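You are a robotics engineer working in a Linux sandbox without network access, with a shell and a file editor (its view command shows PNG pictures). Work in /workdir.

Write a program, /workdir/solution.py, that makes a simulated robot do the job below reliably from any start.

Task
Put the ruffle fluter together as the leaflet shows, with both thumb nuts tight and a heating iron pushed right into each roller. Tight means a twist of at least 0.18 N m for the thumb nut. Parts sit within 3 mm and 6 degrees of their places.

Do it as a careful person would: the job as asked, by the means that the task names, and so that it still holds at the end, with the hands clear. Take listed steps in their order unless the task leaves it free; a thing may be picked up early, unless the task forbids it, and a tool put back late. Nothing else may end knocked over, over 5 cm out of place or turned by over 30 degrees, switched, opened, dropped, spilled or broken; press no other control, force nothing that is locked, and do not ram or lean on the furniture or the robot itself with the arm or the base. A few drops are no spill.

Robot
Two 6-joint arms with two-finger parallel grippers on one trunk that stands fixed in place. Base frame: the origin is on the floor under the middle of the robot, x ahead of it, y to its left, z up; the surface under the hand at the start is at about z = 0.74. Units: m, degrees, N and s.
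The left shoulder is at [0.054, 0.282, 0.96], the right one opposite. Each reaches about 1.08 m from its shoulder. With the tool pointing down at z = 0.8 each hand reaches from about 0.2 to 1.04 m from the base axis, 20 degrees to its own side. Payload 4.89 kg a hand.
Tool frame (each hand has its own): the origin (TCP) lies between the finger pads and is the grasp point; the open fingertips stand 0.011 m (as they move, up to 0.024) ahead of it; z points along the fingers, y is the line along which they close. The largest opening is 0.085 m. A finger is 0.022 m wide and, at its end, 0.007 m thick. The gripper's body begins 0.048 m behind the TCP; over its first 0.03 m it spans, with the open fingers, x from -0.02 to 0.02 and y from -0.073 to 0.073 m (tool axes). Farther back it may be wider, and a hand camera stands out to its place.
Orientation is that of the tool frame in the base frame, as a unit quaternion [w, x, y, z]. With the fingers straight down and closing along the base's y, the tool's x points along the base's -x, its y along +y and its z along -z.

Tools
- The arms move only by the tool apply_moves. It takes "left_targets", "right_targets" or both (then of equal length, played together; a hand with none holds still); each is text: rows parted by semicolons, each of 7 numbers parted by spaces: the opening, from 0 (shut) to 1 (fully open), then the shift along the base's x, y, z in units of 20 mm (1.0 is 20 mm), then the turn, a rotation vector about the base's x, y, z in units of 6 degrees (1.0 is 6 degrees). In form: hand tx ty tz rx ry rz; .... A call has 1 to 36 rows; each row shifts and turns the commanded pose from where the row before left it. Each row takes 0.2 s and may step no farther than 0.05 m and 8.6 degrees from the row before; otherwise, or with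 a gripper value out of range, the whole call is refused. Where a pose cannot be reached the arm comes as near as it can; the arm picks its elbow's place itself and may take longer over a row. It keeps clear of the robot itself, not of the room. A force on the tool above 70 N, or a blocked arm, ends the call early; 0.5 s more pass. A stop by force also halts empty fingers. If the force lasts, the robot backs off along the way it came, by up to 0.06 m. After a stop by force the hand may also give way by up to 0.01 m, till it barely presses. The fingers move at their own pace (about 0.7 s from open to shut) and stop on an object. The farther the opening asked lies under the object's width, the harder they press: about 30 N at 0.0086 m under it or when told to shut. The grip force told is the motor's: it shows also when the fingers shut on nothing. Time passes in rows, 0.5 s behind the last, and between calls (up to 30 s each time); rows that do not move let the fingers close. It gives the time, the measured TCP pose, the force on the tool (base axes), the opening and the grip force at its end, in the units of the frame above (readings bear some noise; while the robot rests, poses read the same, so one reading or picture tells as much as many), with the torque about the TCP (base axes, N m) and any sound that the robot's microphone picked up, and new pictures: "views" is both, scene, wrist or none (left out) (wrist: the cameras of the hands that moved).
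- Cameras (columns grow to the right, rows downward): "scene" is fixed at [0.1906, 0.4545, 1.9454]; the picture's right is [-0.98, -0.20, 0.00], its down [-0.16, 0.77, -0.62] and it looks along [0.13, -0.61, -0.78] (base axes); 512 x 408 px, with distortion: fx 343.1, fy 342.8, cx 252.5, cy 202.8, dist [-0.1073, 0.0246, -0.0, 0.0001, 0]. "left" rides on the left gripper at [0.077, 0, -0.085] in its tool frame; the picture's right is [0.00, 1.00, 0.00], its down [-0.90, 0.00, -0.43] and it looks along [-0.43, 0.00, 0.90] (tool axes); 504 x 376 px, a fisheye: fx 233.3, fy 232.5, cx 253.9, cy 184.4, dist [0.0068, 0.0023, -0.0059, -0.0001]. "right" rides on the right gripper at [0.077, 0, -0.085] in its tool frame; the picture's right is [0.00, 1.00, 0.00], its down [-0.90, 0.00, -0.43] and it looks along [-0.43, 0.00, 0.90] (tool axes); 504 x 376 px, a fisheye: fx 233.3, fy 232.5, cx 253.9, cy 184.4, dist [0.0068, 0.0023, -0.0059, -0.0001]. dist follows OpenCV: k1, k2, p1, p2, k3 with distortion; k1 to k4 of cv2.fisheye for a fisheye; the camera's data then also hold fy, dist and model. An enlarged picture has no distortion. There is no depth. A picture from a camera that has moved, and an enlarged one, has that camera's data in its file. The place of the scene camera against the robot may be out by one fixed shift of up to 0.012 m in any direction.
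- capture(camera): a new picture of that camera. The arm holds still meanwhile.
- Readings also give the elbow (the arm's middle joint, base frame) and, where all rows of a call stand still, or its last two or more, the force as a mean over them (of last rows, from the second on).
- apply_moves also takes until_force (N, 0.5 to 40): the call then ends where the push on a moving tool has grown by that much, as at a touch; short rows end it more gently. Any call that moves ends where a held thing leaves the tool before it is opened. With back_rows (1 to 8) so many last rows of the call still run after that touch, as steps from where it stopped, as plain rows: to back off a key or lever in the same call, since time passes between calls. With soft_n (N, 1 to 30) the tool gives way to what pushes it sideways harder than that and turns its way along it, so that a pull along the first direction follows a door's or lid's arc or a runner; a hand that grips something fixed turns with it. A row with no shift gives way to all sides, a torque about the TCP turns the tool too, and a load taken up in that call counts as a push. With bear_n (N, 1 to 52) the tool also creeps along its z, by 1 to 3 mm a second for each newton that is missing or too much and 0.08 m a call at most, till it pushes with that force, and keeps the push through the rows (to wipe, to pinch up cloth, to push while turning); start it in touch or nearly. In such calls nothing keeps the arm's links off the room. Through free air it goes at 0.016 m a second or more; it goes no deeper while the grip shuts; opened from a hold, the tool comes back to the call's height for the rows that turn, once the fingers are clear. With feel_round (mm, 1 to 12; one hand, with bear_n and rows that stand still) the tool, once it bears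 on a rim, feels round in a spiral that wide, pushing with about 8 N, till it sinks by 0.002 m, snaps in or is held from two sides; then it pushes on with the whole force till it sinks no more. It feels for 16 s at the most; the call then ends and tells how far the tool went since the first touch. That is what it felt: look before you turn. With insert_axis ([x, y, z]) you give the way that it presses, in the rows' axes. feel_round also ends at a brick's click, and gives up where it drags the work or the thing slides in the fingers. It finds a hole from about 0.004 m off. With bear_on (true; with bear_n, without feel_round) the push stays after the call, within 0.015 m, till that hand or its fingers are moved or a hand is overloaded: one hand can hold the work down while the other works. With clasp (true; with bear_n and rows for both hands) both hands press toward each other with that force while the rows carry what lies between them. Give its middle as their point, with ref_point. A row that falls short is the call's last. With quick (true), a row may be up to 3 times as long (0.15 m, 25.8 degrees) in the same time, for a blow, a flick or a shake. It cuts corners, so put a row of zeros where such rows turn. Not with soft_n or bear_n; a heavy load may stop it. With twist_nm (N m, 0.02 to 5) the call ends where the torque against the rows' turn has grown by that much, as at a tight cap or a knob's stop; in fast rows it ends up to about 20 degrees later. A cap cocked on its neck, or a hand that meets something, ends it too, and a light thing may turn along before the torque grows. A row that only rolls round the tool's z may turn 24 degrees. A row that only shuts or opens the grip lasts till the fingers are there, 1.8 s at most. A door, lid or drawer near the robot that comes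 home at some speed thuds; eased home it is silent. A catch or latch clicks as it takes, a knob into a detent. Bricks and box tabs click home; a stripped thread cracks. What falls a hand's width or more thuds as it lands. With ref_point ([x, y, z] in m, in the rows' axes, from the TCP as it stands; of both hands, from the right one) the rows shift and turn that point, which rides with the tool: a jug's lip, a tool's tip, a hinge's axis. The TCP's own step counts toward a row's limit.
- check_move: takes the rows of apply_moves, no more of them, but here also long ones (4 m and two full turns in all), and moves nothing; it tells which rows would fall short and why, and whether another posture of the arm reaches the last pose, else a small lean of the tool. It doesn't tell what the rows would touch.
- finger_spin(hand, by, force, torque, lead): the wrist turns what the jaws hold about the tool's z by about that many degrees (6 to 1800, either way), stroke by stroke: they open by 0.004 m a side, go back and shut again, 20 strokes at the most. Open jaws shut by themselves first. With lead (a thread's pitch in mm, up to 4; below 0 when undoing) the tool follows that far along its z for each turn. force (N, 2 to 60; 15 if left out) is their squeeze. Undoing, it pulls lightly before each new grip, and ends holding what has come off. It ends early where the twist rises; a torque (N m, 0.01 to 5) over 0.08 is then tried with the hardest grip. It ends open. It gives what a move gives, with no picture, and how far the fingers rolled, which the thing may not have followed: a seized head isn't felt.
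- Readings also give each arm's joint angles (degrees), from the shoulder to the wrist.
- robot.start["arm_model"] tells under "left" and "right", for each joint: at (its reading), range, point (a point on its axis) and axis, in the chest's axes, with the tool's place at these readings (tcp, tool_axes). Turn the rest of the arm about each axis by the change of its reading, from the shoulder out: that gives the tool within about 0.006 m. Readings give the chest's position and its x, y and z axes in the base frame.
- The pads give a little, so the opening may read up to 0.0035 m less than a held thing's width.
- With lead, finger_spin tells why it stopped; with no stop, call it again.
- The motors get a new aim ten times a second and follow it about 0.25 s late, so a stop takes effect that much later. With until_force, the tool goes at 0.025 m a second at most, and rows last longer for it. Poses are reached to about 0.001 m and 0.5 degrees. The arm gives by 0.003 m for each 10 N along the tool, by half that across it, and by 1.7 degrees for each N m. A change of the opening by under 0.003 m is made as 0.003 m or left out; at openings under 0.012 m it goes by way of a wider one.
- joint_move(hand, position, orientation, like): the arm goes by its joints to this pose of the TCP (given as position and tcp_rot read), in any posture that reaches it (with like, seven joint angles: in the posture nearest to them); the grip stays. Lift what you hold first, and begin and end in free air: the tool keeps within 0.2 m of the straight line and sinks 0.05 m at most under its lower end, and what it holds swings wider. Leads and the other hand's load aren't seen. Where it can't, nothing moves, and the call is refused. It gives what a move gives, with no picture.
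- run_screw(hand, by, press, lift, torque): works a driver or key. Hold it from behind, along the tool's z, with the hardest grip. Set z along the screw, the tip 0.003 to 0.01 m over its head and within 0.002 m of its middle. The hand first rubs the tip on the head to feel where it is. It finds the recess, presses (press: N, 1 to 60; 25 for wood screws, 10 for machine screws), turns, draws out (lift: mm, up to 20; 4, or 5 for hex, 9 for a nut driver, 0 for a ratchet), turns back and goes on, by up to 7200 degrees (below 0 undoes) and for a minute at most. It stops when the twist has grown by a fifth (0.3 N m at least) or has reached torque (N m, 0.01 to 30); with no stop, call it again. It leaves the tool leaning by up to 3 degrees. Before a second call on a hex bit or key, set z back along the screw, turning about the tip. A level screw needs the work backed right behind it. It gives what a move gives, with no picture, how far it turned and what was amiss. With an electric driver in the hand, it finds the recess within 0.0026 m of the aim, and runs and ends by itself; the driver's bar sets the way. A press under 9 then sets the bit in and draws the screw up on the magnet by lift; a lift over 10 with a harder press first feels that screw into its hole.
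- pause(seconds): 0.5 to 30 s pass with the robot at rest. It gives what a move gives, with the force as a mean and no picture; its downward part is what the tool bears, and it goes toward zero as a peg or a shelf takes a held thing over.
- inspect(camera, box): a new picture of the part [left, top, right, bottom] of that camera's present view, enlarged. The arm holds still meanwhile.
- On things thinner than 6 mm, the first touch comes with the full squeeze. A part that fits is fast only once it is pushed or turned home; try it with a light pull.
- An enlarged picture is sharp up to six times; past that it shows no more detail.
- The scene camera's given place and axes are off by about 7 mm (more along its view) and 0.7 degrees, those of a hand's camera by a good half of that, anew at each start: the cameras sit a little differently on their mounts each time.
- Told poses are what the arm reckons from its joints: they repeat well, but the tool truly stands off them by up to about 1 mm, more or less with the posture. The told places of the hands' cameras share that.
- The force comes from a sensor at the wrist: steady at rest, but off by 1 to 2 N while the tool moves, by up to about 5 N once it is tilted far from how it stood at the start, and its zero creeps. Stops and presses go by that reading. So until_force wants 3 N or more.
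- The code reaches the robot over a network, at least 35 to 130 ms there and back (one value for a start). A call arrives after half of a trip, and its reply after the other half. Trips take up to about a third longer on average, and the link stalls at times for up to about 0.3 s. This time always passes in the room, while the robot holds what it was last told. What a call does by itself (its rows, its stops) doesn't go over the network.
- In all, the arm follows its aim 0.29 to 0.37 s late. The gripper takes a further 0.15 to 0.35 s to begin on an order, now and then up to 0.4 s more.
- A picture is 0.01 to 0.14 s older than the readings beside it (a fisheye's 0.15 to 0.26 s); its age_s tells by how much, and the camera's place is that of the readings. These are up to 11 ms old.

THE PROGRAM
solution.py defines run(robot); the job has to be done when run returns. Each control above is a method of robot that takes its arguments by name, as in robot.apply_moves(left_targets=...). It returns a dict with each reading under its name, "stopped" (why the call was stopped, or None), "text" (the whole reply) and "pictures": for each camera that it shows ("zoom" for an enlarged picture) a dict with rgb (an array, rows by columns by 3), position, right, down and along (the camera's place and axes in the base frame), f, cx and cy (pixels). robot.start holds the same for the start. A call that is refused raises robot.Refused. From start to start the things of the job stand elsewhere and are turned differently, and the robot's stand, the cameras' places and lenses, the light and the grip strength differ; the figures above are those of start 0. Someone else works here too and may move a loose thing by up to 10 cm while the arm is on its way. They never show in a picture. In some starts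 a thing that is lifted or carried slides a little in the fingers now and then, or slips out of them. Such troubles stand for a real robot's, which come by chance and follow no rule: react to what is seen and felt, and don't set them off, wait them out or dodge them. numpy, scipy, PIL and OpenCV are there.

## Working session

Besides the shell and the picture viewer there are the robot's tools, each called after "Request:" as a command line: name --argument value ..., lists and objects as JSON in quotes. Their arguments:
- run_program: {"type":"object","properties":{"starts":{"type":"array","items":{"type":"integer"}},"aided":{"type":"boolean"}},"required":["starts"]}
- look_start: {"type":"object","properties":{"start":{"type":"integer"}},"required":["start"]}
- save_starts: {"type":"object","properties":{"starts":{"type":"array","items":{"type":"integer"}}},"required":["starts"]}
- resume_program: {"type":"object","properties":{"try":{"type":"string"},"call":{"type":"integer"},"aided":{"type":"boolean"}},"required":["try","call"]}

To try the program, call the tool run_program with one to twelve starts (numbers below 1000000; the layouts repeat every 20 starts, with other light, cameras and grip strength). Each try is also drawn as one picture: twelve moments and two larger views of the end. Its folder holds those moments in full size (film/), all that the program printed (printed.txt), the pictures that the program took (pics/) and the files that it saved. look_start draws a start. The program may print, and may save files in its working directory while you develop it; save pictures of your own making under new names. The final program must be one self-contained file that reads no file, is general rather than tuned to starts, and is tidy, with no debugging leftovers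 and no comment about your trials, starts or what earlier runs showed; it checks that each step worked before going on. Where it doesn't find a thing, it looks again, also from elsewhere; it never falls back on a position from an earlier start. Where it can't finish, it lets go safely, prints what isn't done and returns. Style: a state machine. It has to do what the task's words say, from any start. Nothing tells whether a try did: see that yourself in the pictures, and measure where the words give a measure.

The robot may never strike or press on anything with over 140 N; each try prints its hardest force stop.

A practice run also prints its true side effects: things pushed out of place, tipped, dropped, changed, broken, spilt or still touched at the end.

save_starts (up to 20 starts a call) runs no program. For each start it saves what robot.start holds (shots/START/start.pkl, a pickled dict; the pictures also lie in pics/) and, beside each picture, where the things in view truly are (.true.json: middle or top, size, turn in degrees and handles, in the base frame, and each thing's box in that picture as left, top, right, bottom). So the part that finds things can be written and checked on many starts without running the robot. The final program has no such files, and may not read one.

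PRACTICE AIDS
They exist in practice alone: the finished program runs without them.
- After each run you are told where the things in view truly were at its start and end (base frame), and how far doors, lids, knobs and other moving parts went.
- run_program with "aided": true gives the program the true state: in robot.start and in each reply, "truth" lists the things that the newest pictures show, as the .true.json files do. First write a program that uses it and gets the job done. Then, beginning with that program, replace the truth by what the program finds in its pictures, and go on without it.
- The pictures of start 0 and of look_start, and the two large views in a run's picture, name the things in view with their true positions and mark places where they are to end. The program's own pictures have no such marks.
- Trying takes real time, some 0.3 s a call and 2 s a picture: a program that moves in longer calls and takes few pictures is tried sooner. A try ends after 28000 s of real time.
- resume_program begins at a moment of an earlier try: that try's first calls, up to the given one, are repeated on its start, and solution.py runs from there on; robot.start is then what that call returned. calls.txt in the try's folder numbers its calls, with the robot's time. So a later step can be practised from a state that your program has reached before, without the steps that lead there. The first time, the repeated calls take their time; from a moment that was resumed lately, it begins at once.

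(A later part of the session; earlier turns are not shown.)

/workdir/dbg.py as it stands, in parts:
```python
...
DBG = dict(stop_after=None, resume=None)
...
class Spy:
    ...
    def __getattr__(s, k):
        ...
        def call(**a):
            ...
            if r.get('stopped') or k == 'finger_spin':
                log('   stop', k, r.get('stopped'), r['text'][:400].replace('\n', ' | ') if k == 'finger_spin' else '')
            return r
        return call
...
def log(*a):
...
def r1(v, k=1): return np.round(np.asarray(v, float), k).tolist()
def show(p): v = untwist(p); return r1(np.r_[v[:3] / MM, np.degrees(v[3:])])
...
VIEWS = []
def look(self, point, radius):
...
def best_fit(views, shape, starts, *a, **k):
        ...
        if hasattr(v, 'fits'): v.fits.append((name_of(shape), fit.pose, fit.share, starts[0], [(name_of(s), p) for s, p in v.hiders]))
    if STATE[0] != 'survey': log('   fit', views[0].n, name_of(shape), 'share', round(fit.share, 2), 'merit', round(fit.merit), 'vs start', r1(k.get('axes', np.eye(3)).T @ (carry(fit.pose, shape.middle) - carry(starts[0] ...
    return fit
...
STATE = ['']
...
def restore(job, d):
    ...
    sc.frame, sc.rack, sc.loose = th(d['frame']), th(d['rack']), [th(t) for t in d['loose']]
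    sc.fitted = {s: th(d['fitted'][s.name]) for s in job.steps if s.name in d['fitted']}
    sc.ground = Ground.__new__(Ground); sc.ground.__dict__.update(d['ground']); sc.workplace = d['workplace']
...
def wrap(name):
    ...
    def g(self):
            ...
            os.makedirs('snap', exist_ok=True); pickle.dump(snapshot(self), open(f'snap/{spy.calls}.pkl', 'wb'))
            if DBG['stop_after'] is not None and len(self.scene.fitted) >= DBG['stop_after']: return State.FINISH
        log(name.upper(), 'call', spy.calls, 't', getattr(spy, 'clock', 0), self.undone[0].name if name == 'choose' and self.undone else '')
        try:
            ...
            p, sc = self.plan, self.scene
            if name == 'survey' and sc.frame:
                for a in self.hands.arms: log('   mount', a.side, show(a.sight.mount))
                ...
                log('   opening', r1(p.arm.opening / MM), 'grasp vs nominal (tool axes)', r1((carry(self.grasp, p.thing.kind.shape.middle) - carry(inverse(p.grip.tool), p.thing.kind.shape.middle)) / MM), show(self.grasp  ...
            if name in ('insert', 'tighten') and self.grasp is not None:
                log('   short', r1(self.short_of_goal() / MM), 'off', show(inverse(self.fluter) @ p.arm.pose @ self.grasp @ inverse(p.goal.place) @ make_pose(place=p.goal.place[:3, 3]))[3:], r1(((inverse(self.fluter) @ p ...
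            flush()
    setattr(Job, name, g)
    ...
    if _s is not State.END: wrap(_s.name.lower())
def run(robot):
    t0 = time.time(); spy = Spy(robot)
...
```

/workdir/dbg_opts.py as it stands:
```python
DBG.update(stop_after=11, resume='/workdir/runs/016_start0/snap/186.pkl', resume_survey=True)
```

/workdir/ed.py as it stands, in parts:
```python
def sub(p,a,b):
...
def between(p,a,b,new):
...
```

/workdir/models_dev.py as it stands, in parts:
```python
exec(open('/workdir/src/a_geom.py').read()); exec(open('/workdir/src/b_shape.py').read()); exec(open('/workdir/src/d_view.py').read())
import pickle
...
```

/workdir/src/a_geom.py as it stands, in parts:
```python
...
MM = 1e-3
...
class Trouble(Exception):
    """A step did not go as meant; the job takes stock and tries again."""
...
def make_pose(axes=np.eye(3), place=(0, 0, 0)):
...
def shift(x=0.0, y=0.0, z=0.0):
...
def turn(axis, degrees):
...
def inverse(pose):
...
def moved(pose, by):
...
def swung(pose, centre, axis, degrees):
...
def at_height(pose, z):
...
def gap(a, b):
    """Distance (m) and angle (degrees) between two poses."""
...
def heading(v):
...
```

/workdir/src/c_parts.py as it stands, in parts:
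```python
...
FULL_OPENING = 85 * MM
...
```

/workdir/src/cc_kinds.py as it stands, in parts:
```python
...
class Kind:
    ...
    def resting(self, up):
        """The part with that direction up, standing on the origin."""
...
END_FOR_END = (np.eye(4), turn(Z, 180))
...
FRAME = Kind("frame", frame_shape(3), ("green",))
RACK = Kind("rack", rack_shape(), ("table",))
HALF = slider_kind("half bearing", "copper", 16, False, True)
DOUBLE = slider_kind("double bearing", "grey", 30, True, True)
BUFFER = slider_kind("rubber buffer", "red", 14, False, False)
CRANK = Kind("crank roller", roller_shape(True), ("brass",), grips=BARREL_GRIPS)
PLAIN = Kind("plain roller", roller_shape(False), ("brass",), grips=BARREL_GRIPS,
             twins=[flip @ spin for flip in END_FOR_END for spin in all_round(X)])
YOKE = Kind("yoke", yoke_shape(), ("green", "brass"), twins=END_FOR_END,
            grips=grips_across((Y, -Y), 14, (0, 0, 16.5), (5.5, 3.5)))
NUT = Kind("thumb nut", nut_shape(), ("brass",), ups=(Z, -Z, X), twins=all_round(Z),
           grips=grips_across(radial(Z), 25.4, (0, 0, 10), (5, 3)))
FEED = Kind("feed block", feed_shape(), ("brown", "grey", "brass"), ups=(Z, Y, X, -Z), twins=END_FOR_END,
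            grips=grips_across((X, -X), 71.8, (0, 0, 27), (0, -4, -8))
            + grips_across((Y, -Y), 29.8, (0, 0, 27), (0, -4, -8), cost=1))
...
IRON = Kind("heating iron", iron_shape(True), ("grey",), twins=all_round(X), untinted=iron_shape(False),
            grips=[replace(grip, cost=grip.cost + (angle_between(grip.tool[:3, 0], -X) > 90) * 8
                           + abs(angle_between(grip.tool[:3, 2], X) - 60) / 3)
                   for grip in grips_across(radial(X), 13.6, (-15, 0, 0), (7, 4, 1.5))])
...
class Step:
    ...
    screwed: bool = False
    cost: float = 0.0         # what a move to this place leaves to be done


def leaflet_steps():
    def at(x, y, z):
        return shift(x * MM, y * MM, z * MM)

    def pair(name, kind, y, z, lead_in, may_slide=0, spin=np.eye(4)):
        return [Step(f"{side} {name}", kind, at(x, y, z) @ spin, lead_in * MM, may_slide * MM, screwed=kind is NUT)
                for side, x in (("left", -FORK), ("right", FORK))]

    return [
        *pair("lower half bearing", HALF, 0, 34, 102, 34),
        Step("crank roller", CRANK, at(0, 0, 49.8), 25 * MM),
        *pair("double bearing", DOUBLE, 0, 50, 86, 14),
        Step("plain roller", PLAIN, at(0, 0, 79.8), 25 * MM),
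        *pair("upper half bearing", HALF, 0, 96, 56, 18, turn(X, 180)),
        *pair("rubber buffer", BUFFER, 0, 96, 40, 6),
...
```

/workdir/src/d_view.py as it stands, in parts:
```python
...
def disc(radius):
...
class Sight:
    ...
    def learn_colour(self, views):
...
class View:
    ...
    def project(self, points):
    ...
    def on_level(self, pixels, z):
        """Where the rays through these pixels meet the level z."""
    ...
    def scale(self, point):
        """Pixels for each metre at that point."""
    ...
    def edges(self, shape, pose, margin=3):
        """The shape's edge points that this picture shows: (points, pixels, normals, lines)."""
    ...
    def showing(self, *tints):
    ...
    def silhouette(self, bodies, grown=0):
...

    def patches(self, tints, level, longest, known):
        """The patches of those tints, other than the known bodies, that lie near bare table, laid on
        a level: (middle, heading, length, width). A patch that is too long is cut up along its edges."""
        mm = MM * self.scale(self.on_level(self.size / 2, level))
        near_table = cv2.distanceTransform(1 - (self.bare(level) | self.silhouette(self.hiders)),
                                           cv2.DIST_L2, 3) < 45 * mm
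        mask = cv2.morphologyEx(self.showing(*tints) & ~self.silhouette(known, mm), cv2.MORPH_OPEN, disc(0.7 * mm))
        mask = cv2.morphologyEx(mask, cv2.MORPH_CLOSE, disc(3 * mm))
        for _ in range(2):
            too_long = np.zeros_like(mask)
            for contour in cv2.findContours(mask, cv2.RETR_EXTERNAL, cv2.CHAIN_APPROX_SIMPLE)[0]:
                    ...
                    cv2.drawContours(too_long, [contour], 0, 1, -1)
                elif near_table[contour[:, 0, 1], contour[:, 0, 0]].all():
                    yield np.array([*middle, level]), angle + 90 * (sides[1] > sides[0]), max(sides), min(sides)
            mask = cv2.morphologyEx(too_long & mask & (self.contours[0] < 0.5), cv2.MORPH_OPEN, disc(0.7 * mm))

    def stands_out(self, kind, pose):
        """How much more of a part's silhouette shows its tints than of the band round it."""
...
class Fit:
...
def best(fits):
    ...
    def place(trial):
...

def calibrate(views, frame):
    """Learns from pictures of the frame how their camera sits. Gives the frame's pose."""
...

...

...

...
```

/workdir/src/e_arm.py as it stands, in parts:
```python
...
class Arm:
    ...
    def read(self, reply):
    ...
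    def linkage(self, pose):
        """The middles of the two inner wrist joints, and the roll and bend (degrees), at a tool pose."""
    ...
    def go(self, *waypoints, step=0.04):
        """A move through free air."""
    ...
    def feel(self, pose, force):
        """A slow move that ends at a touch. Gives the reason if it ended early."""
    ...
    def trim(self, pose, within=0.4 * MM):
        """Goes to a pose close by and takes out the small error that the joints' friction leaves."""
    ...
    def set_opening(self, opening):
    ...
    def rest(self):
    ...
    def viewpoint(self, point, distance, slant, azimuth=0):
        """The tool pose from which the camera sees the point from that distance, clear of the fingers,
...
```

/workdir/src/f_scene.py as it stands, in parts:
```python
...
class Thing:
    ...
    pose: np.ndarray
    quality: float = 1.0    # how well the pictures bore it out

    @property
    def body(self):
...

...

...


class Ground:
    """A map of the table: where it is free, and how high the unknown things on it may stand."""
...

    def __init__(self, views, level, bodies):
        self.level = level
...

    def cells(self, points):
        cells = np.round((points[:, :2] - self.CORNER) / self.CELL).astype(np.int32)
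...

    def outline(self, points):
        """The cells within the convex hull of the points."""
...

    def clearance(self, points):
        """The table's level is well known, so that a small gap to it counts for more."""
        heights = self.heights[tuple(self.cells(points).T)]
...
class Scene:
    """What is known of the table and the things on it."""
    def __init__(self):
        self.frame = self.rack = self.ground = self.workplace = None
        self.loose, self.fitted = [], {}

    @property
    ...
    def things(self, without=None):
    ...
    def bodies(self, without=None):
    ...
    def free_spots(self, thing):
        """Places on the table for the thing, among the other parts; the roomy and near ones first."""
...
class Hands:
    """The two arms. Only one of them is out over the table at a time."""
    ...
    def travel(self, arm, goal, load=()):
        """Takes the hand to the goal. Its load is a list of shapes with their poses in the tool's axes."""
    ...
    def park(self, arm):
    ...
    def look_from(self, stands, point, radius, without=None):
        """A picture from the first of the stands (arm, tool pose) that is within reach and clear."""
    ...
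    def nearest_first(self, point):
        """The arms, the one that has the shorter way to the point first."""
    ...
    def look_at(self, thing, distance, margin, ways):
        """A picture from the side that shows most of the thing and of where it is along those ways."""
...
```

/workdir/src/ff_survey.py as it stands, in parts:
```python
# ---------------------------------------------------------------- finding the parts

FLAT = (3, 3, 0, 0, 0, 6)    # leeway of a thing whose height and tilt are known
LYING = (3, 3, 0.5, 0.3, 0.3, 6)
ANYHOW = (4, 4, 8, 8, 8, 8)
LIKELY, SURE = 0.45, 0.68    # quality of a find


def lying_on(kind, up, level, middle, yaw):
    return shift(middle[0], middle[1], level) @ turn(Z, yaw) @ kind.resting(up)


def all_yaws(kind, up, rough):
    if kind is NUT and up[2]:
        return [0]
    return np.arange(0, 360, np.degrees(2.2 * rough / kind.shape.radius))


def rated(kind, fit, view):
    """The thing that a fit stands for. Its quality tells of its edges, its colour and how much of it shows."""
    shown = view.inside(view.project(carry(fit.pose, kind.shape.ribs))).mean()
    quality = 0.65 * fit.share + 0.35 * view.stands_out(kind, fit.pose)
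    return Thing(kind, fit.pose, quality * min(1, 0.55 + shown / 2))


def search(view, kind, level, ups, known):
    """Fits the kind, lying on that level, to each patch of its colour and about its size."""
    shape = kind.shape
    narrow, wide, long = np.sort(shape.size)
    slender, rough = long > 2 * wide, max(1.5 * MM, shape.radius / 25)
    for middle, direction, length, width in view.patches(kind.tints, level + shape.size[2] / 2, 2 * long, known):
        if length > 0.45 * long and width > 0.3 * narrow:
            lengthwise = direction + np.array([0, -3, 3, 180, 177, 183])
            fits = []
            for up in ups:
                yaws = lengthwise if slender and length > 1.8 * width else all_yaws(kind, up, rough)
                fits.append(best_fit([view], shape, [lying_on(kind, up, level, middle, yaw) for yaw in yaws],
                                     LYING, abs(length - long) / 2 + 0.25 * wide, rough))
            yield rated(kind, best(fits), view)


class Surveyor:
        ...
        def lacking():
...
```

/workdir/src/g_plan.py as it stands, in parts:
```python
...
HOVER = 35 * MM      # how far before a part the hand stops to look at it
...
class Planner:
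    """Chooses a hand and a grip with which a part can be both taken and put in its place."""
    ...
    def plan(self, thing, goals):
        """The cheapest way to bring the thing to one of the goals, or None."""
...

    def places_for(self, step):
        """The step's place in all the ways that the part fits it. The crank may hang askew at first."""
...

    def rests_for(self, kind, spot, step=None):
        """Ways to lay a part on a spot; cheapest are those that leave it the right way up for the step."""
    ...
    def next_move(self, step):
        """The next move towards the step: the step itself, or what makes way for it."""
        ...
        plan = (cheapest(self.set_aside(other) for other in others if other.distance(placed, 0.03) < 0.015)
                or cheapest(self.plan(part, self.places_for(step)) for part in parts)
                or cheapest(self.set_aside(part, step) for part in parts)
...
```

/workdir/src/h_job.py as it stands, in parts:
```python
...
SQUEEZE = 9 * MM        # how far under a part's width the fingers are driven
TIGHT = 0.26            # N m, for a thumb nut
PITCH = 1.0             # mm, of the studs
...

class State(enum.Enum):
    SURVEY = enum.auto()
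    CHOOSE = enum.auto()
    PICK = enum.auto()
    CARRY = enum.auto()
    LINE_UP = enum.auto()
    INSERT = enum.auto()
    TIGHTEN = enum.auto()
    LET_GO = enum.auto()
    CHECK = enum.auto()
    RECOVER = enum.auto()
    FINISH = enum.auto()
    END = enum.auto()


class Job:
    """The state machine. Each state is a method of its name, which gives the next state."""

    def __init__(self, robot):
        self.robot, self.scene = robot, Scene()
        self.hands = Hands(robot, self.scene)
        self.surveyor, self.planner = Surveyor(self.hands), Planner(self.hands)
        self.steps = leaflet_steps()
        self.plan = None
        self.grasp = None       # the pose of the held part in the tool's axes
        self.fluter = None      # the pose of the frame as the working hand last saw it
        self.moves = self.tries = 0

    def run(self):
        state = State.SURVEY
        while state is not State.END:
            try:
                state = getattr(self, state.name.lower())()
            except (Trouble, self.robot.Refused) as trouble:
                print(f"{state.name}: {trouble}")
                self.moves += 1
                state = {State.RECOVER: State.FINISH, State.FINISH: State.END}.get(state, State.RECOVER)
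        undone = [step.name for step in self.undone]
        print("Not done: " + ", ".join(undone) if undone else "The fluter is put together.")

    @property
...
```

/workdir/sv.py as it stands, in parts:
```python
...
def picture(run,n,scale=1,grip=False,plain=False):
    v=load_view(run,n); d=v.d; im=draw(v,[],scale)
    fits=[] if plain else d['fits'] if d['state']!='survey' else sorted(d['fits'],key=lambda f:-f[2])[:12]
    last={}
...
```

View /workdir/v/a.png

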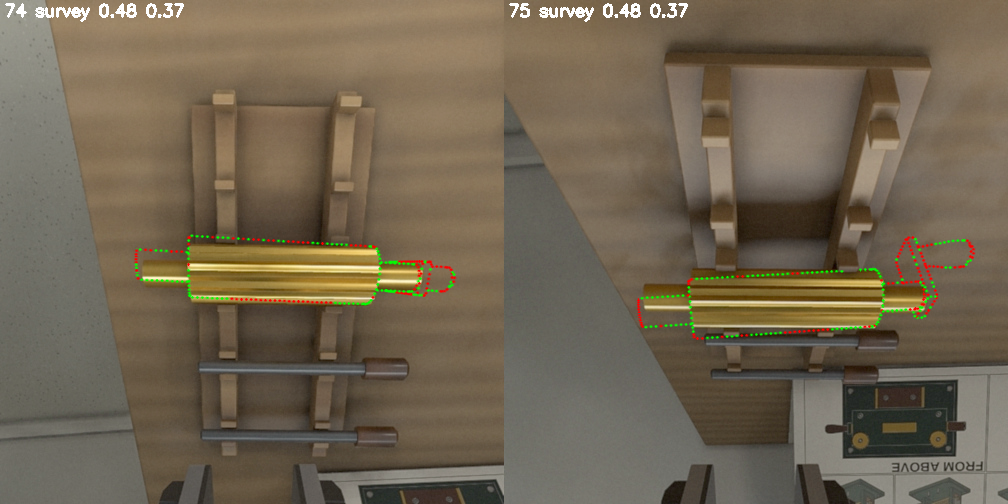

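```bash
cd /workdir && python3 - <<'E'
from ed import *
between('src/f_scene.py','    def __init__(self, views, level, bodies):','    def cells(self','''    def __init__(self, views, level, bodies, earlier=None):
        self.level = level
        steps = np.moveaxis(np.indices(self.CELLS), 0, -1)
        self.places = np.dstack([self.CORNER + steps * self.CELL, np.full(self.CELLS, level)])
        seen, bare, explained = np.zeros((3, *self.CELLS), np.uint8)
        for view in views:
            pixels = view.project(self.places)
            inside = view.inside(pixels)
            columns, rows = np.round(pixels[inside]).astype(int).T
            seen[inside] |= 1 - view.silhouette([view.gripper], 6)[rows, columns]
            bare[inside] |= view.bare(level)[rows, columns]
            explained[inside] |= view.silhouette(bodies, 10)[rows, columns]
        if earlier:
            bare |= earlier.free & (seen == 0)
        free = cv2.morphologyEx(bare | explained, cv2.MORPH_CLOSE, np.ones((2, 2), np.uint8))
        pieces = cv2.connectedComponents(cv2.morphologyEx(free, cv2.MORPH_OPEN, disc(1)), connectivity=4)[1]
        self.free = pieces == np.bincount(pieces[pieces > 0], minlength=2).argmax()
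        self.depths = distance_transform_edt(~self.free, self.CELL)
        table = self.places[self.free & (bare > 0)]
        rise = distance_transform_edt(~self.free, np.multiply(self.STEEPNESS, self.CELL))
        on_or_beyond = self.outline(np.vstack([table, table + X]))
        self.heights = np.where(on_or_beyond & ~self.free, np.minimum(rise + 5 * MM, 0.24), 0)

''')
sub('src/f_scene.py','''    def clearance(self, points):
        """The table's''','''    def depth(self, point):
        """How far a point is from where the table is free."""
        return self.depths[tuple(self.cells(point[None])[0])]

    def clearance(self, points):
        """The table's''')
between('src/d_view.py','    def patches(','        for _ in range(2):\n            too_long','''    def patches(self, tints, level, longest, known):
        """The patches of those tints, other than the known bodies, laid on a level: (middle, heading,
        length, width). A patch that is too long is cut up along its edges."""
        mm = MM * self.scale(self.on_level(self.size / 2, level))
        mask = cv2.morphologyEx(self.showing(*tints) & ~self.silhouette(known, mm), cv2.MORPH_OPEN, disc(0.7 * mm))
        mask = cv2.morphologyEx(mask, cv2.MORPH_CLOSE, disc(3 * mm))
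''')
sub('src/d_view.py','''                elif near_table[contour[:, 0, 1], contour[:, 0, 0]].all():
''','''                else:
''')
sub('src/d_view.py','''def calibrate(''','''def shaken(views, shape, fit, leeway):
    """Tries starts all round a fit, as long as that gives a better one."""
    step = np.degrees(3 * MM / shape.radius)
    for _ in range(3):
        middle, across = carry(fit.pose, shape.middle), np.cross(Z, fit.pose[:3, 0]) + 1e-6
        starts = [moved(swung(swung(fit.pose, middle, across, pitch * step), middle, Z, yaw * step), up * 4 * MM * Z)
                  for yaw in range(-2, 3) for pitch in range(-2, 3) for up in (-1, 0, 1)]
        last, fit = fit, best([fit, best_fit(views, shape, starts, leeway, 6 * MM, tries=4)])
        if fit.merit < last.merit + 10:
            break
    return fit


def calibrate(''')
sub('src/cc_kinds.py','''    cost: float = 0.0         # what a move to this place leaves to be done
''','''    cost: float = 0.0         # what a move to this place leaves to be done

    def before(self, distance):
        return moved(self.place, -distance * self.way_in)

    def short_by(self, pose):
        """How far a part at that pose has yet to go."""
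        return (self.place - pose)[:3, 3] @ self.way_in

    def is_under_way(self, pose):
        """Whether a part at that pose is in its place or on the way into it."""
        distance, angle = gap(self.before(np.clip(self.short_by(pose), 0, self.lead_in - 5 * MM)), pose)
        return distance < 2.5 * MM and angle < 9

    def variants(self):
        return [replace(self, place=self.place @ twin) for twin in self.kind.twins]
''')
open('src/ff_survey.py','w').write('''# ---------------------------------------------------------------- finding the parts

FLAT = (3, 3, 0, 0, 0, 6)    # leeway of a thing whose height and tilt are known
LYING = (3, 3, 0.5, 0.3, 0.3, 6)
ANYHOW = (4, 4, 8, 8, 8, 8)
MAYBE, LIKELY, SURE = 0.42, 0.56, 0.7    # quality of a find


def lying_on(kind, up, level, middle, yaw):
    return shift(middle[0], middle[1], level) @ turn(Z, yaw) @ kind.resting(up)


def all_yaws(kind, up, rough):
    if kind is NUT and up[2]:
        return [0]
    return np.arange(0, 360, np.degrees(2.2 * rough / kind.shape.radius))


def rated(kind, fit, view):
    """The thing that a fit stands for. Its quality tells of its edges, its colour and how much of it shows."""
    shown = view.inside(view.project(carry(fit.pose, kind.shape.ribs))).mean()
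    quality = 0.65 * fit.share + 0.35 * view.stands_out(kind, fit.pose)
    return Thing(kind, fit.pose, quality * min(1, 0.55 + shown / 2))


def search(view, kind, level, ups, known=(), ground=None):
    """Fits the kind, lying on that level, to each patch of its colour and about its size."""
    shape = kind.shape
    narrow, wide, long = np.sort(shape.size)
    slender, rough = long > 2 * wide, max(1.5 * MM, shape.radius / 25)
    for middle, direction, length, width in view.patches(kind.tints, level + shape.size[2] / 2, 2 * long, known):
        if length < 0.45 * long or width < 0.3 * narrow or ground and ground.depth(middle) > wide / 2 + 15 * MM:
            continue
        lengthwise = direction + np.array([0, -3, 3, 180, 177, 183])
        fits = []
        for up in ups:
            yaws = lengthwise if slender and length > 1.8 * width else all_yaws(kind, up, rough)
            fits.append(best_fit([view], shape, [lying_on(kind, up, level, middle, yaw) for yaw in yaws],
                                 LYING, abs(length - long) / 2 + 0.25 * wide, rough))
        yield rated(kind, best(fits), view)


class Surveyor:
    """Looks over the table and enters what it finds in the scene."""

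    # Each round looks from other places: the shift of the tiles, the least slant and the azimuth.
    ROUNDS = (((0, 0), 5, 0), ((-0.06, 0.07), 15, 45), ((0.05, -0.07), 15, -45))

    def __init__(self, hands):
        self.hands, self.scene = hands, hands.scene
        self.rounds = 0

    def survey(self):
        """Finds all loose parts anew."""
        scene, again = self.scene, self.scene.workplace is not None
        views = self.take_tiles()
        if not scene.frame:
            self.measure_frame(views)
        scene.loose = []
        scene.ground = Ground(views, scene.level, scene.bodies(), scene.ground)
        kinds = (CRANK, PLAIN, YOKE, FEED, IRON, NUT, HALF, DOUBLE, BUFFER)
        for kind in kinds:
            self.take_in(kind, self.lying_as_usual(views, kind))
        self.find_rack(views)
        if again and any(map(scene.lacks, kinds)):
            frame_views = self.circle_frame(self.hands.nearest_first(scene.frame.middle)[0])
            for kind in kinds:
                self.take_in(kind, self.fallen(views + frame_views, frame_views, kind))
        scene.ground = Ground(views, scene.level, scene.bodies(), scene.ground)
        if not again:
            scene.workplace = scene.ground.outline(np.vstack([carry(pose, shape.hull) for shape, pose in scene.bodies()]))

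    def seek(self, kind, point):
        """Looks round a point for a part that has left it."""
        scene, point = self.scene, np.array([*point[:2], self.scene.level + 0.02])
        arm = self.hands.nearest_first(point)[0]
        views, frame_views = [], []
        for azimuth in (0, 60, -60):
            stands = ((hand, hand.viewpoint(point, 0.38, slant, azimuth * share)) for hand in (arm, *self.hands.arms)
                      for slant in range(5 + 20 * bool(azimuth), 56, 10) for share in (1, 0.5))
            views.append(self.hands.look_from(stands, point, 0.15))
        self.take_in(kind, self.lying_as_usual(views, kind))
        if scene.lacks(kind) and np.linalg.norm(point - scene.frame.middle) < 0.2:
            frame_views = self.circle_frame(arm)
        self.take_in(kind, self.fallen(views + frame_views, frame_views, kind))

    def take_tiles(self):
        (dx, dy), least, azimuth = self.ROUNDS[self.rounds % len(self.ROUNDS)]
        self.rounds += 1
        views = []
        for arm, rows in zip(self.hands.arms, ((-0.31, -0.07), (0.41, 0.17))):
            own = []
            for x, y in (*((x, rows[0]) for x in (0.43, 0.67, 0.91)), *((x, rows[1]) for x in (0.91, 0.67, 0.43))):
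                point = np.array([x + dx, y + dy, self.scene.level + 0.01])
                stands = ((arm, arm.viewpoint(point, distance, slant, a)) for distance in (0.4, 0.46)
                          for slant in range(least, 56, 5) for a in (azimuth, 0))
                own.append(self.hands.look_from(stands, point, 0.15))
            if arm.sight.table_colour is None:
                arm.sight.learn_colour(own)
            views += own
        return views

    def circle_frame(self, arm):
        views, middle = [], self.scene.frame.middle
        for distance, slant, azimuth in ((0.26, 25, 90), (0.28, 5, 45), (0.26, 42, 0), (0.28, 5, -45), (0.26, 25, -90)):
            stands = ((arm, arm.viewpoint(middle, distance + farther, slant, azimuth * share))
                      for farther in (0, 0.04, 0.08) for share in (1, 0.7, 0.4))
            views.append(self.hands.look_from(stands, middle, 0.115))
        return views

    def measure_frame(self, views):
        """Finds the frame, and by it how each camera sits on its hand."""
        scene = self.scene
        found = [thing for view in views for thing in search(view, FRAME, scene.level, [Z])]
        if not found:
            raise Trouble("the frame is not to be seen")
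        try:
            rough = max(found, key=lambda thing: thing.quality).pose
            scene.frame = Thing(FRAME, shift(*rough[:2, 3], scene.level) @ turn(Z, heading(rough[:3, 0])))
            scene.ground = Ground(views, scene.level, scene.bodies())
            poses = []
            for arm in self.hands.nearest_first(scene.frame.middle):
                close_views = self.circle_frame(arm)
                for view in close_views:
                    view.hiders = [view.gripper]
                poses.append(calibrate(close_views, scene.frame.pose))
            scene.frame = Thing(FRAME, between(*poses, 0.5))
        except Trouble:
            scene.frame = None
            raise

    def on_levels(self, views, kind, levels, ups):
        """What may be a part of that kind that lies so high above the table, the best first."""
        scene, found = self.scene, []
        alike = [thing.body for thing in scene.things() if set(thing.kind.tints) & set(kind.tints)]
        for view, level in itertools.product(views, levels):
            view.hiders = [view.gripper, *scene.bodies()]
            found += search(view, PLAIN if kind is CRANK else kind, scene.level + level * MM, ups, alike, scene.ground)
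        return sorted(found, key=lambda thing: -thing.quality)

    def lying_as_usual(self, views, kind):
        yield from self.on_levels(views, kind, [{IRON: 27, PLAIN: 15, CRANK: 15}.get(kind, 0)], kind.ups[:kind.usual])

    def fallen(self, views, frame_views, kind):
        """What may be a part that has fallen into the frame, or lies any way up on the table or the plate."""
        scene = self.scene
        for view in frame_views:
            view.hiders = [view.gripper, *scene.bodies()]
        for step in [step for step in scene.undone if step.kind is kind][:2] if frame_views else ():
            starts = [scene.frame.pose @ step.before(distance) for distance in np.arange(0, step.lead_in, 2 * MM)]
            fit = best_fit(frame_views, kind.shape, starts, (1, 1, 2, 4, 4, 4))
            if fit.share > 0.55:
                yield Thing(kind, fit.pose, measured=True)
        yield from self.on_levels(views, kind, (0, 12), kind.ups)

    def take_in(self, kind, guesses):
        """Enters the guesses that prove true, until no part of the kind is lacking."""
        scene, looked_at = self.scene, []
        for thing in guesses if scene.lacks(kind) else ():
            if thing.quality < MAYBE or not scene.has_room(thing):
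                continue
            if not thing.measured and (thing.quality < SURE or kind in (CRANK, PLAIN, IRON)):
                if len(looked_at) > 3 or any(thing.distance(other, MM) < 0 for other in looked_at):
                    continue
                looked_at.append(thing)
                thing = self.examine(thing)
            if thing.quality > LIKELY and scene.has_room(thing) and scene.lacks(thing.kind):
                scene.loose.append(thing)
            if not scene.lacks(kind):
                break

    def examine(self, guess):
        """Measures a thing close up, from above and from its side."""
        kind, level, middle = guess.kind, self.scene.level, guess.middle
        shape, slender = kind.shape, kind in (PLAIN, IRON)
        views = [self.hands.look_at(guess, 0.2 + shape.radius / 2, 0.045 if slender else 0.02, ways)
                 for ways in ([X, Y] * 3, [Z] + [guess.pose[:3, 0]] * 3 * slender)]
        if slender:
            starts = [swung(guess.pose, middle, Z, end + yaw) for end in (0, 180) for yaw in np.arange(-9, 10, 1.5)]
            flat = best_fit(views[:1], shape, starts, (4, 4, 8, 0, 0, 4), 20 * MM, 2 * MM, tries=4).pose
            middle = carry(flat, shape.middle)
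            starts = [moved(swung(flat, middle, np.cross(Z, flat[:3, 0]), pitch), (level + height * MM - middle[2]) * Z)
                      for height in range(5, 52, 4) for pitch in range(-12, 13, 3)]
            fit = best_fit(views, shape, starts, ANYHOW, 12 * MM, 2 * MM)
        else:
            fit = best(best_fit(views, shape, [lying_on(kind, up, level + z, middle, yaw)
                                               for yaw in all_yaws(kind, up, 1.5 * MM) for z in (0, 12 * MM)],
                                ANYHOW, 10 * MM) for up in kind.ups)
        fit = shaken(views, shape, fit, ANYHOW)
        thing = rated(kind, fit, views[0])
        if kind is PLAIN:
            cranked = best_fit(views, CRANK.shape, [fit.pose @ twin for twin in PLAIN.twins], (1, 1, 1, 10, 1, 1),
                               axes=fit.pose[:3, :3], tries=6)
            if cranked.merit > fit.merit and self.scene.lacks(CRANK) or not self.scene.lacks(PLAIN):
                return Thing(CRANK, cranked.pose, thing.quality)
        return thing

    def find_rack(self, views):
        """The rack has the table's colour; it is sought under the things that lie up in the air."""
        scene, starts = self.scene, [self.scene.rack.pose] if self.scene.rack else []
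        for thing in scene.loose:
            if thing.kind in (PLAIN, CRANK, IRON) and thing.pose[2, 3] > scene.level + 0.03:
                base = at_height(shift(*thing.pose[:3, 3]), scene.level) @ turn(Z, heading(thing.pose[:3, 0]))
                slots = ((51, 52.3), (51, 97.5)) if thing.kind is IRON else ((0, 0), (0, -60))
                starts += [base @ shift(x * MM) @ end @ shift(y=-y * MM) for x, y in slots for end in END_FOR_END]
        if starts:
            middle = np.median([start[:3, 3] for start in starts], axis=0)
            near = sorted(views, key=lambda view: np.linalg.norm(view.project(middle) - view.centre))[:3]
            for view in near:
                view.hiders = [view.gripper, *scene.bodies(without=scene.rack)]
            scene.rack = Thing(RACK, best_fit(near, RACK.shape, starts, FLAT, 8 * MM, 2 * MM).pose)


''')
sub('src/f_scene.py','''    quality: float = 1.0    # how well the pictures bore it out
''','''    quality: float = 1.0      # how well the pictures bore it out
    measured: bool = False    # seen close up from several sides
''')
sub('src/f_scene.py','''        self.loose, self.fitted = [], {}
''','''        self.steps, self.loose, self.fitted = leaflet_steps(), [], {}

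    @property
    def undone(self):
        return [step for step in self.steps if step not in self.fitted]

    def lacks(self, kind):
        """Whether fewer parts of the kind are known than are still needed."""
        return sum(thing.kind is kind for thing in self.loose) < sum(step.kind is kind for step in self.undone)

    def has_room(self, thing):
        """Whether no known thing takes up the same place."""
        core = carry(thing.pose, (thing.kind.shape.ribs + thing.kind.shape.middle) / 2)
        return all(other.kind.shape.distance(carry(inverse(other.pose), core), MM) > -2 * MM
                   for other in self.things() if other.kind is not RACK and not (thing.kind is IRON and other.kind in (CRANK, PLAIN)))
''')
between('src/g_plan.py','    def places_for(','    def rests_for(','''    def places_for(self, step, thing):
        """The ways in which the thing may go into the step's place. The crank may hang askew at first."""
        now = inverse(self.scene.frame.pose) @ thing.pose
        begun = [variant for variant in step.variants() if variant.is_under_way(now)]
        if step.kind is CRANK:
            return [replace(step, place=step.place @ turn(X, roll), cost=abs(roll)) for roll in range(-180, 180, 15)]
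        return [replace(variant, cost=-20) for variant in begun[:1]] or step.variants()

''')
sub('src/g_plan.py','self.places_for(step))','self.places_for(step, part))')
between('src/h_job.py','class State(','def run(robot):','''class State(enum.Enum):
    SURVEY = enum.auto()
    SEEK = enum.auto()
    CHOOSE = enum.auto()
    PICK = enum.auto()
    CARRY = enum.auto()
    LINE_UP = enum.auto()
    INSERT = enum.auto()
    TIGHTEN = enum.auto()
    LET_GO = enum.auto()
    CHECK = enum.auto()
    RECOVER = enum.auto()
    FINISH = enum.auto()
    END = enum.auto()


class Job:
    """The state machine. Each state is a method of its name, which gives the next state."""

    def __init__(self, robot):
        self.robot, self.scene = robot, Scene()
        self.hands = Hands(robot, self.scene)
        self.surveyor, self.planner = Surveyor(self.hands), Planner(self.hands)
        self.plan = None
        self.grasp = None       # the pose of the held part in the tool's axes
        self.fluter = None      # the pose of the frame as the working hand last saw it
        self.lost = None        # a part that is no longer where it was last known
        self.moves = self.tries = 0

    def run(self):
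        state = State.SURVEY
        while state is not State.END:
            try:
                state = getattr(self, state.name.lower())()
            except (Trouble, self.robot.Refused) as trouble:
                print(f"{state.name}: {trouble}")
                self.moves += 1
                state = {State.RECOVER: State.FINISH, State.FINISH: State.END}.get(state, State.RECOVER)
        undone = [step.name for step in self.scene.undone]
        print("Not done: " + ", ".join(undone) if undone else "The fluter is put together.")

    @property
    def arm(self):
        return self.plan.arm

    @property
    def load(self):
        return [(self.plan.thing.kind.shape, self.grasp)]

    def holding(self):
        return self.grasp is not None and -4.5 * MM < self.arm.opening - self.plan.grip.width < 2 * MM

    def tool_for(self, before):
        """The tool pose that puts the held part that far before its goal."""
        return self.fluter @ self.plan.goal.before(before) @ inverse(self.grasp)

    def short_of_goal(self):
        return self.plan.goal.short_by(inverse(self.fluter) @ self.arm.pose @ self.grasp)

    def survey(self):
        self.surveyor.survey()
        return State.CHOOSE

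    def seek(self):
        lost, self.lost = self.lost, None
        self.surveyor.seek(lost.kind, lost.middle)
        return State.SURVEY if self.scene.lacks(lost.kind) else State.CHOOSE

    def choose(self):
        self.plan = None
        if not self.scene.undone or self.moves >= MOST_MOVES:
            return State.FINISH
        self.moves += 1
        self.plan = self.planner.next_move(self.scene.undone[0])
        return State.PICK

    def pick(self):
        arm, thing, grip = self.arm, self.plan.thing, self.plan.grip
        shape = thing.kind.shape
        arm.asked = min(self.plan.opening, FULL_OPENING)
        self.hands.travel(arm, thing.pose @ grip.tool @ shift(z=-HOVER))
        view = self.hands.look(arm, thing.middle, shape.radius + 12 * MM, without=thing)
        fit = best_fit([view], shape, [thing.pose], FLAT, 6 * MM)
        if fit.share < 0.45:
            raise Trouble(f"the {thing.kind.name} is not where it was seen")
        distance, angle = gap(thing.pose, fit.pose)
        thing.pose = fit.pose
        if distance > 4 * MM or angle > 7 and thing.kind is not NUT:
            return State.CHOOSE
        tool = thing.pose @ grip.tool
        arm.go(tool @ shift(z=-0.8 * HOVER), step=0.01)
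        if arm.feel(tool, 6):
            arm.go(tool @ shift(z=-HOVER), step=0.01)
            raise Trouble(f"the fingers met something on their way to the {thing.kind.name}")
        arm.trim(tool)
        arm.set_opening(grip.width - SQUEEZE)
        self.grasp = inverse(arm.pose) @ thing.pose
        self.grasp = moved(self.grasp, (inverse(grip.tool) - self.grasp)[:3, 3] * Y)
        self.scene.loose.remove(thing)
        if not self.holding():
            raise Trouble(f"the fingers did not shut on the {thing.kind.name}")
        self.fluter, self.tries = self.scene.frame.pose, 0
        if self.plan.goal.is_under_way(inverse(self.fluter) @ thing.pose):
            return State.INSERT
        arm.go(moved(arm.pose, 0.03 * Z), step=0.01)
        return State.CARRY

    def see_held(self):
        """Measures how the part lies in the fingers. Gives the picture."""
        arm, kind = self.arm, self.plan.thing.kind
        if not self.holding():
            raise Trouble(f"the {kind.name} has slipped out")
        arm.rest()
        held = Thing(kind, arm.pose @ self.grasp)
        view = self.hands.look(arm, held.middle, max(kind.shape.radius + 8 * MM, 40 * MM))
        axes, pads = arm.pose[:3, :3], carry(arm.pose, (0, 0, 0.015))
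        leeway = (3, 0.5, 3, 1, 5, 1)
        fit = best_fit([view], kind.shape, [held.pose], leeway, axes=axes)
        if fit.share < 0.6:
            starts = [moved(swung(held.pose, pads, axes[:, 1], angle), axes @ (x * MM, 0, z * MM))
                      for angle in range(-30, 31, 5) for x in range(-8, 9, 2) for z in range(-4, 13, 2)]
            fit = best([fit, best_fit([view], kind.shape, starts, leeway, axes=axes, tries=6)])
        # One picture tells little of depth, so a small shift across the pads is not believed at first.
        across = (carry(fit.pose, kind.shape.middle) - held.middle) @ axes[:, 0]
        if abs(across) < 1.6 * MM and self.tries % 2 == 0:
            fit = best_fit([view], kind.shape, [moved(fit.pose, -across * axes[:, 0])], (0, *leeway[1:]), axes=axes)
        if fit.share < 0.35:
            raise Trouble(f"the {kind.name} does not show in the fingers")
        self.grasp = inverse(arm.pose) @ fit.pose
        view.hiders.append((kind.shape, fit.pose))
        return view

    def carry(self):
        self.see_held()
        self.hands.travel(self.arm, self.tool_for(self.plan.goal.lead_in + 4 * MM), self.load)
        return State.LINE_UP

    def line_up(self):
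        view = self.see_held()
        frame = self.scene.frame
        view.hiders = [body for body in view.hiders if body[0] is not FRAME.shape]
        fit = best_fit([view], FRAME.shape, [frame.pose], (1.5, 1.5, 0, 0, 0, 0), tries=1)
        self.fluter = fit.pose if fit.share > 0.5 and gap(fit.pose, frame.pose)[0] < 3 * MM else frame.pose
        self.arm.trim(self.tool_for(self.plan.goal.lead_in))
        return State.INSERT

    def insert(self):
        arm, goal, stand_off = self.arm, self.plan.goal, self.plan.stand_off
        arm.feel(self.tool_for(stand_off or -3 * MM), 8)
        if not self.holding():
            raise Trouble(f"the {goal.kind.name} has slipped out")
        if self.short_of_goal() < (stand_off + 2.5 * MM if not goal.screwed else 15 * MM):
            return State.TIGHTEN if goal.screwed else State.LET_GO
        self.tries += 1
        arm.go(self.tool_for(goal.lead_in + 2 * MM), step=0.01)
        if self.tries > 3:
            raise Trouble(f"the {goal.kind.name} does not go in")
        return State.LINE_UP

    def tighten(self):
        arm = self.arm
        for _ in range(3):
            reply = arm.read(self.robot.finger_spin(hand=arm.side, by=1800, force=15, torque=TIGHT, lead=PITCH))
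            if "no stop" not in reply["text"]:
                break
        return State.LET_GO

    def let_go(self):
        arm, goal = self.arm, self.plan.goal
        arm.set_opening(self.plan.grip.width + LET_GO)
        self.grasp, self.plan.thing.pose = None, self.scene.frame.pose @ goal.place
        self.scene.loose.append(self.plan.thing)
        back = -self.fluter[:3, :3] @ goal.way_in
        arm.go(moved(arm.pose, back * 0.03), step=0.015)
        return State.CHECK

    def check(self):
        """Measures where the part has come to rest."""
        scene, goal, thing = self.scene, self.plan.goal, self.plan.thing
        step, frame = scene.undone[0], scene.frame.pose
        view = self.hands.look_at(thing, 0.2, 0.025, [frame[:3, :3] @ goal.way_in])
        starts = [frame @ goal.before(distance) for distance in np.arange(0, goal.lead_in, 2 * MM)]
        fit = best_fit([view], thing.kind.shape, starts, (1, 1, 2, 3, 2, 2), axes=frame[:3, :3])
        if fit.share < 0.4:
            raise Trouble(f"the {thing.kind.name} is not to be seen in its place")
        thing.pose = fit.pose
        misses = [gap(frame @ variant.place, fit.pose) for variant in step.variants()]
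        if thing.kind is step.kind and any(distance < 2.2 * MM and angle < 5 for distance, angle in misses):
            scene.loose.remove(thing)
            scene.fitted[step] = Thing(step.kind, frame @ step.place)
            self.moves = 0
        return State.CHOOSE

    def lay_down(self):
        """Lays the held part on a free spot, the way up that it lay before."""
        arm, thing = self.arm, self.plan.thing
        spot = next(self.scene.free_spots(thing), thing.middle)
        pose = moved(thing.pose, spot - thing.middle)
        pose = swung(pose, spot, Z, arm.linkage(pose @ inverse(self.grasp))[2])
        pose = moved(pose, (self.scene.level - carry(pose, thing.kind.shape.hull)[:, 2].min()) * Z)
        self.hands.travel(arm, moved(pose, 0.03 * Z) @ inverse(self.grasp), self.load)
        arm.feel(moved(pose, -5 * MM * Z) @ inverse(self.grasp), 5)

    def recover(self):
        """Frees the hand, and notes where the part that it was after has to be sought."""
        if self.plan:
            thing = self.lost = self.plan.thing
            if self.holding():
                self.lay_down()
            if self.grasp is not None:
                thing.pose = self.arm.pose @ self.grasp
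                self.arm.set_opening(max(self.arm.opening, self.plan.grip.width) + LET_GO)
                self.arm.go(moved(self.arm.pose, 0.04 * Z), step=0.015)
            if thing in self.scene.loose:
                self.scene.loose.remove(thing)
        self.plan = self.grasp = None
        return State.FINISH if self.moves >= MOST_MOVES else State.SEEK if self.lost else State.SURVEY

    def finish(self):
        for arm in self.hands.arms:
            self.hands.park(arm)
        return State.END


''')
s=open('dbg.py').read()
s=s.replace("job.steps","sc.steps").replace("self.undone","self.scene.undone").replace("if STATE[0] != 'survey':","if STATE[0] not in ('survey', 'seek'):")
s=s.replace("if name == 'survey' and sc.frame:","if name == 'seek':\n                for t in sc.loose[-1:]: log('   last loose', t.kind.name, r1(t.middle, 4), 'up', r1(t.pose[2, :3], 2), 'q', round(t.quality, 2))\n            if name == 'survey' and sc.frame:")
s=s.replace("log('   stop', k, r.get('stopped'), r['text'][:400].replace('\\n', ' | ') if k == 'finger_spin' else '')","side = a.get('hand') or ('left' if 'left_targets' in a else 'right')\n                log('   stop', s.calls, side, r[side + '_position'], r.get('stopped'), r['text'][:1500].replace('\\n', ' | ') if k == 'finger_spin' else '')")
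s=s.replace("log(name.upper(), 'call', spy.calls,","log(name.upper(), 'call', spy.calls, 'view', len(VIEWS),")
s=s.replace("            if name in ('insert', 'tighten') and self.grasp is not None:\n                log('   short', r1(self.short_of_goal() / MM), 'off', show(inverse(self.fluter) @ p.arm.pose @ self.grasp @ inverse(p.goal.place) @ make_pose(place=p.goal.place[:3, 3]))[3:], r1(((inverse(self.fluter) @ p.arm.pose @ self.grasp) - p.goal.place)[:3, 3] / MM), 'force', r1(p.arm.force))\n","")
s=s.replace("def run(robot):","""_short = Job.short_of_goal
def short(self):
    p = self.plan; now = inverse(self.fluter) @ p.arm.pose @ self.grasp
    log('   at', r1((now - p.goal.place)[:3, 3] / MM), show(now @ inverse(p.goal.place))[3:], 'force', r1(p.arm.force)); return _short(self)
Job.short_of_goal = short
def run(robot):""")
s=s.replace("if DBG['stop_after'] is not None","if spy.clock > DBG.get('most_time', 1500) or DBG['stop_after'] is not None")
open('dbg.py','w').write(s)
sub('sv.py',"d['state']!='survey'","d['state'] not in('survey','seek')")
E
echo "DBG.update(stop_after=None)" > dbg_opts.py; python3 build.py dbg.py; python3 -c "import solution"
```

```text
(no output)
```

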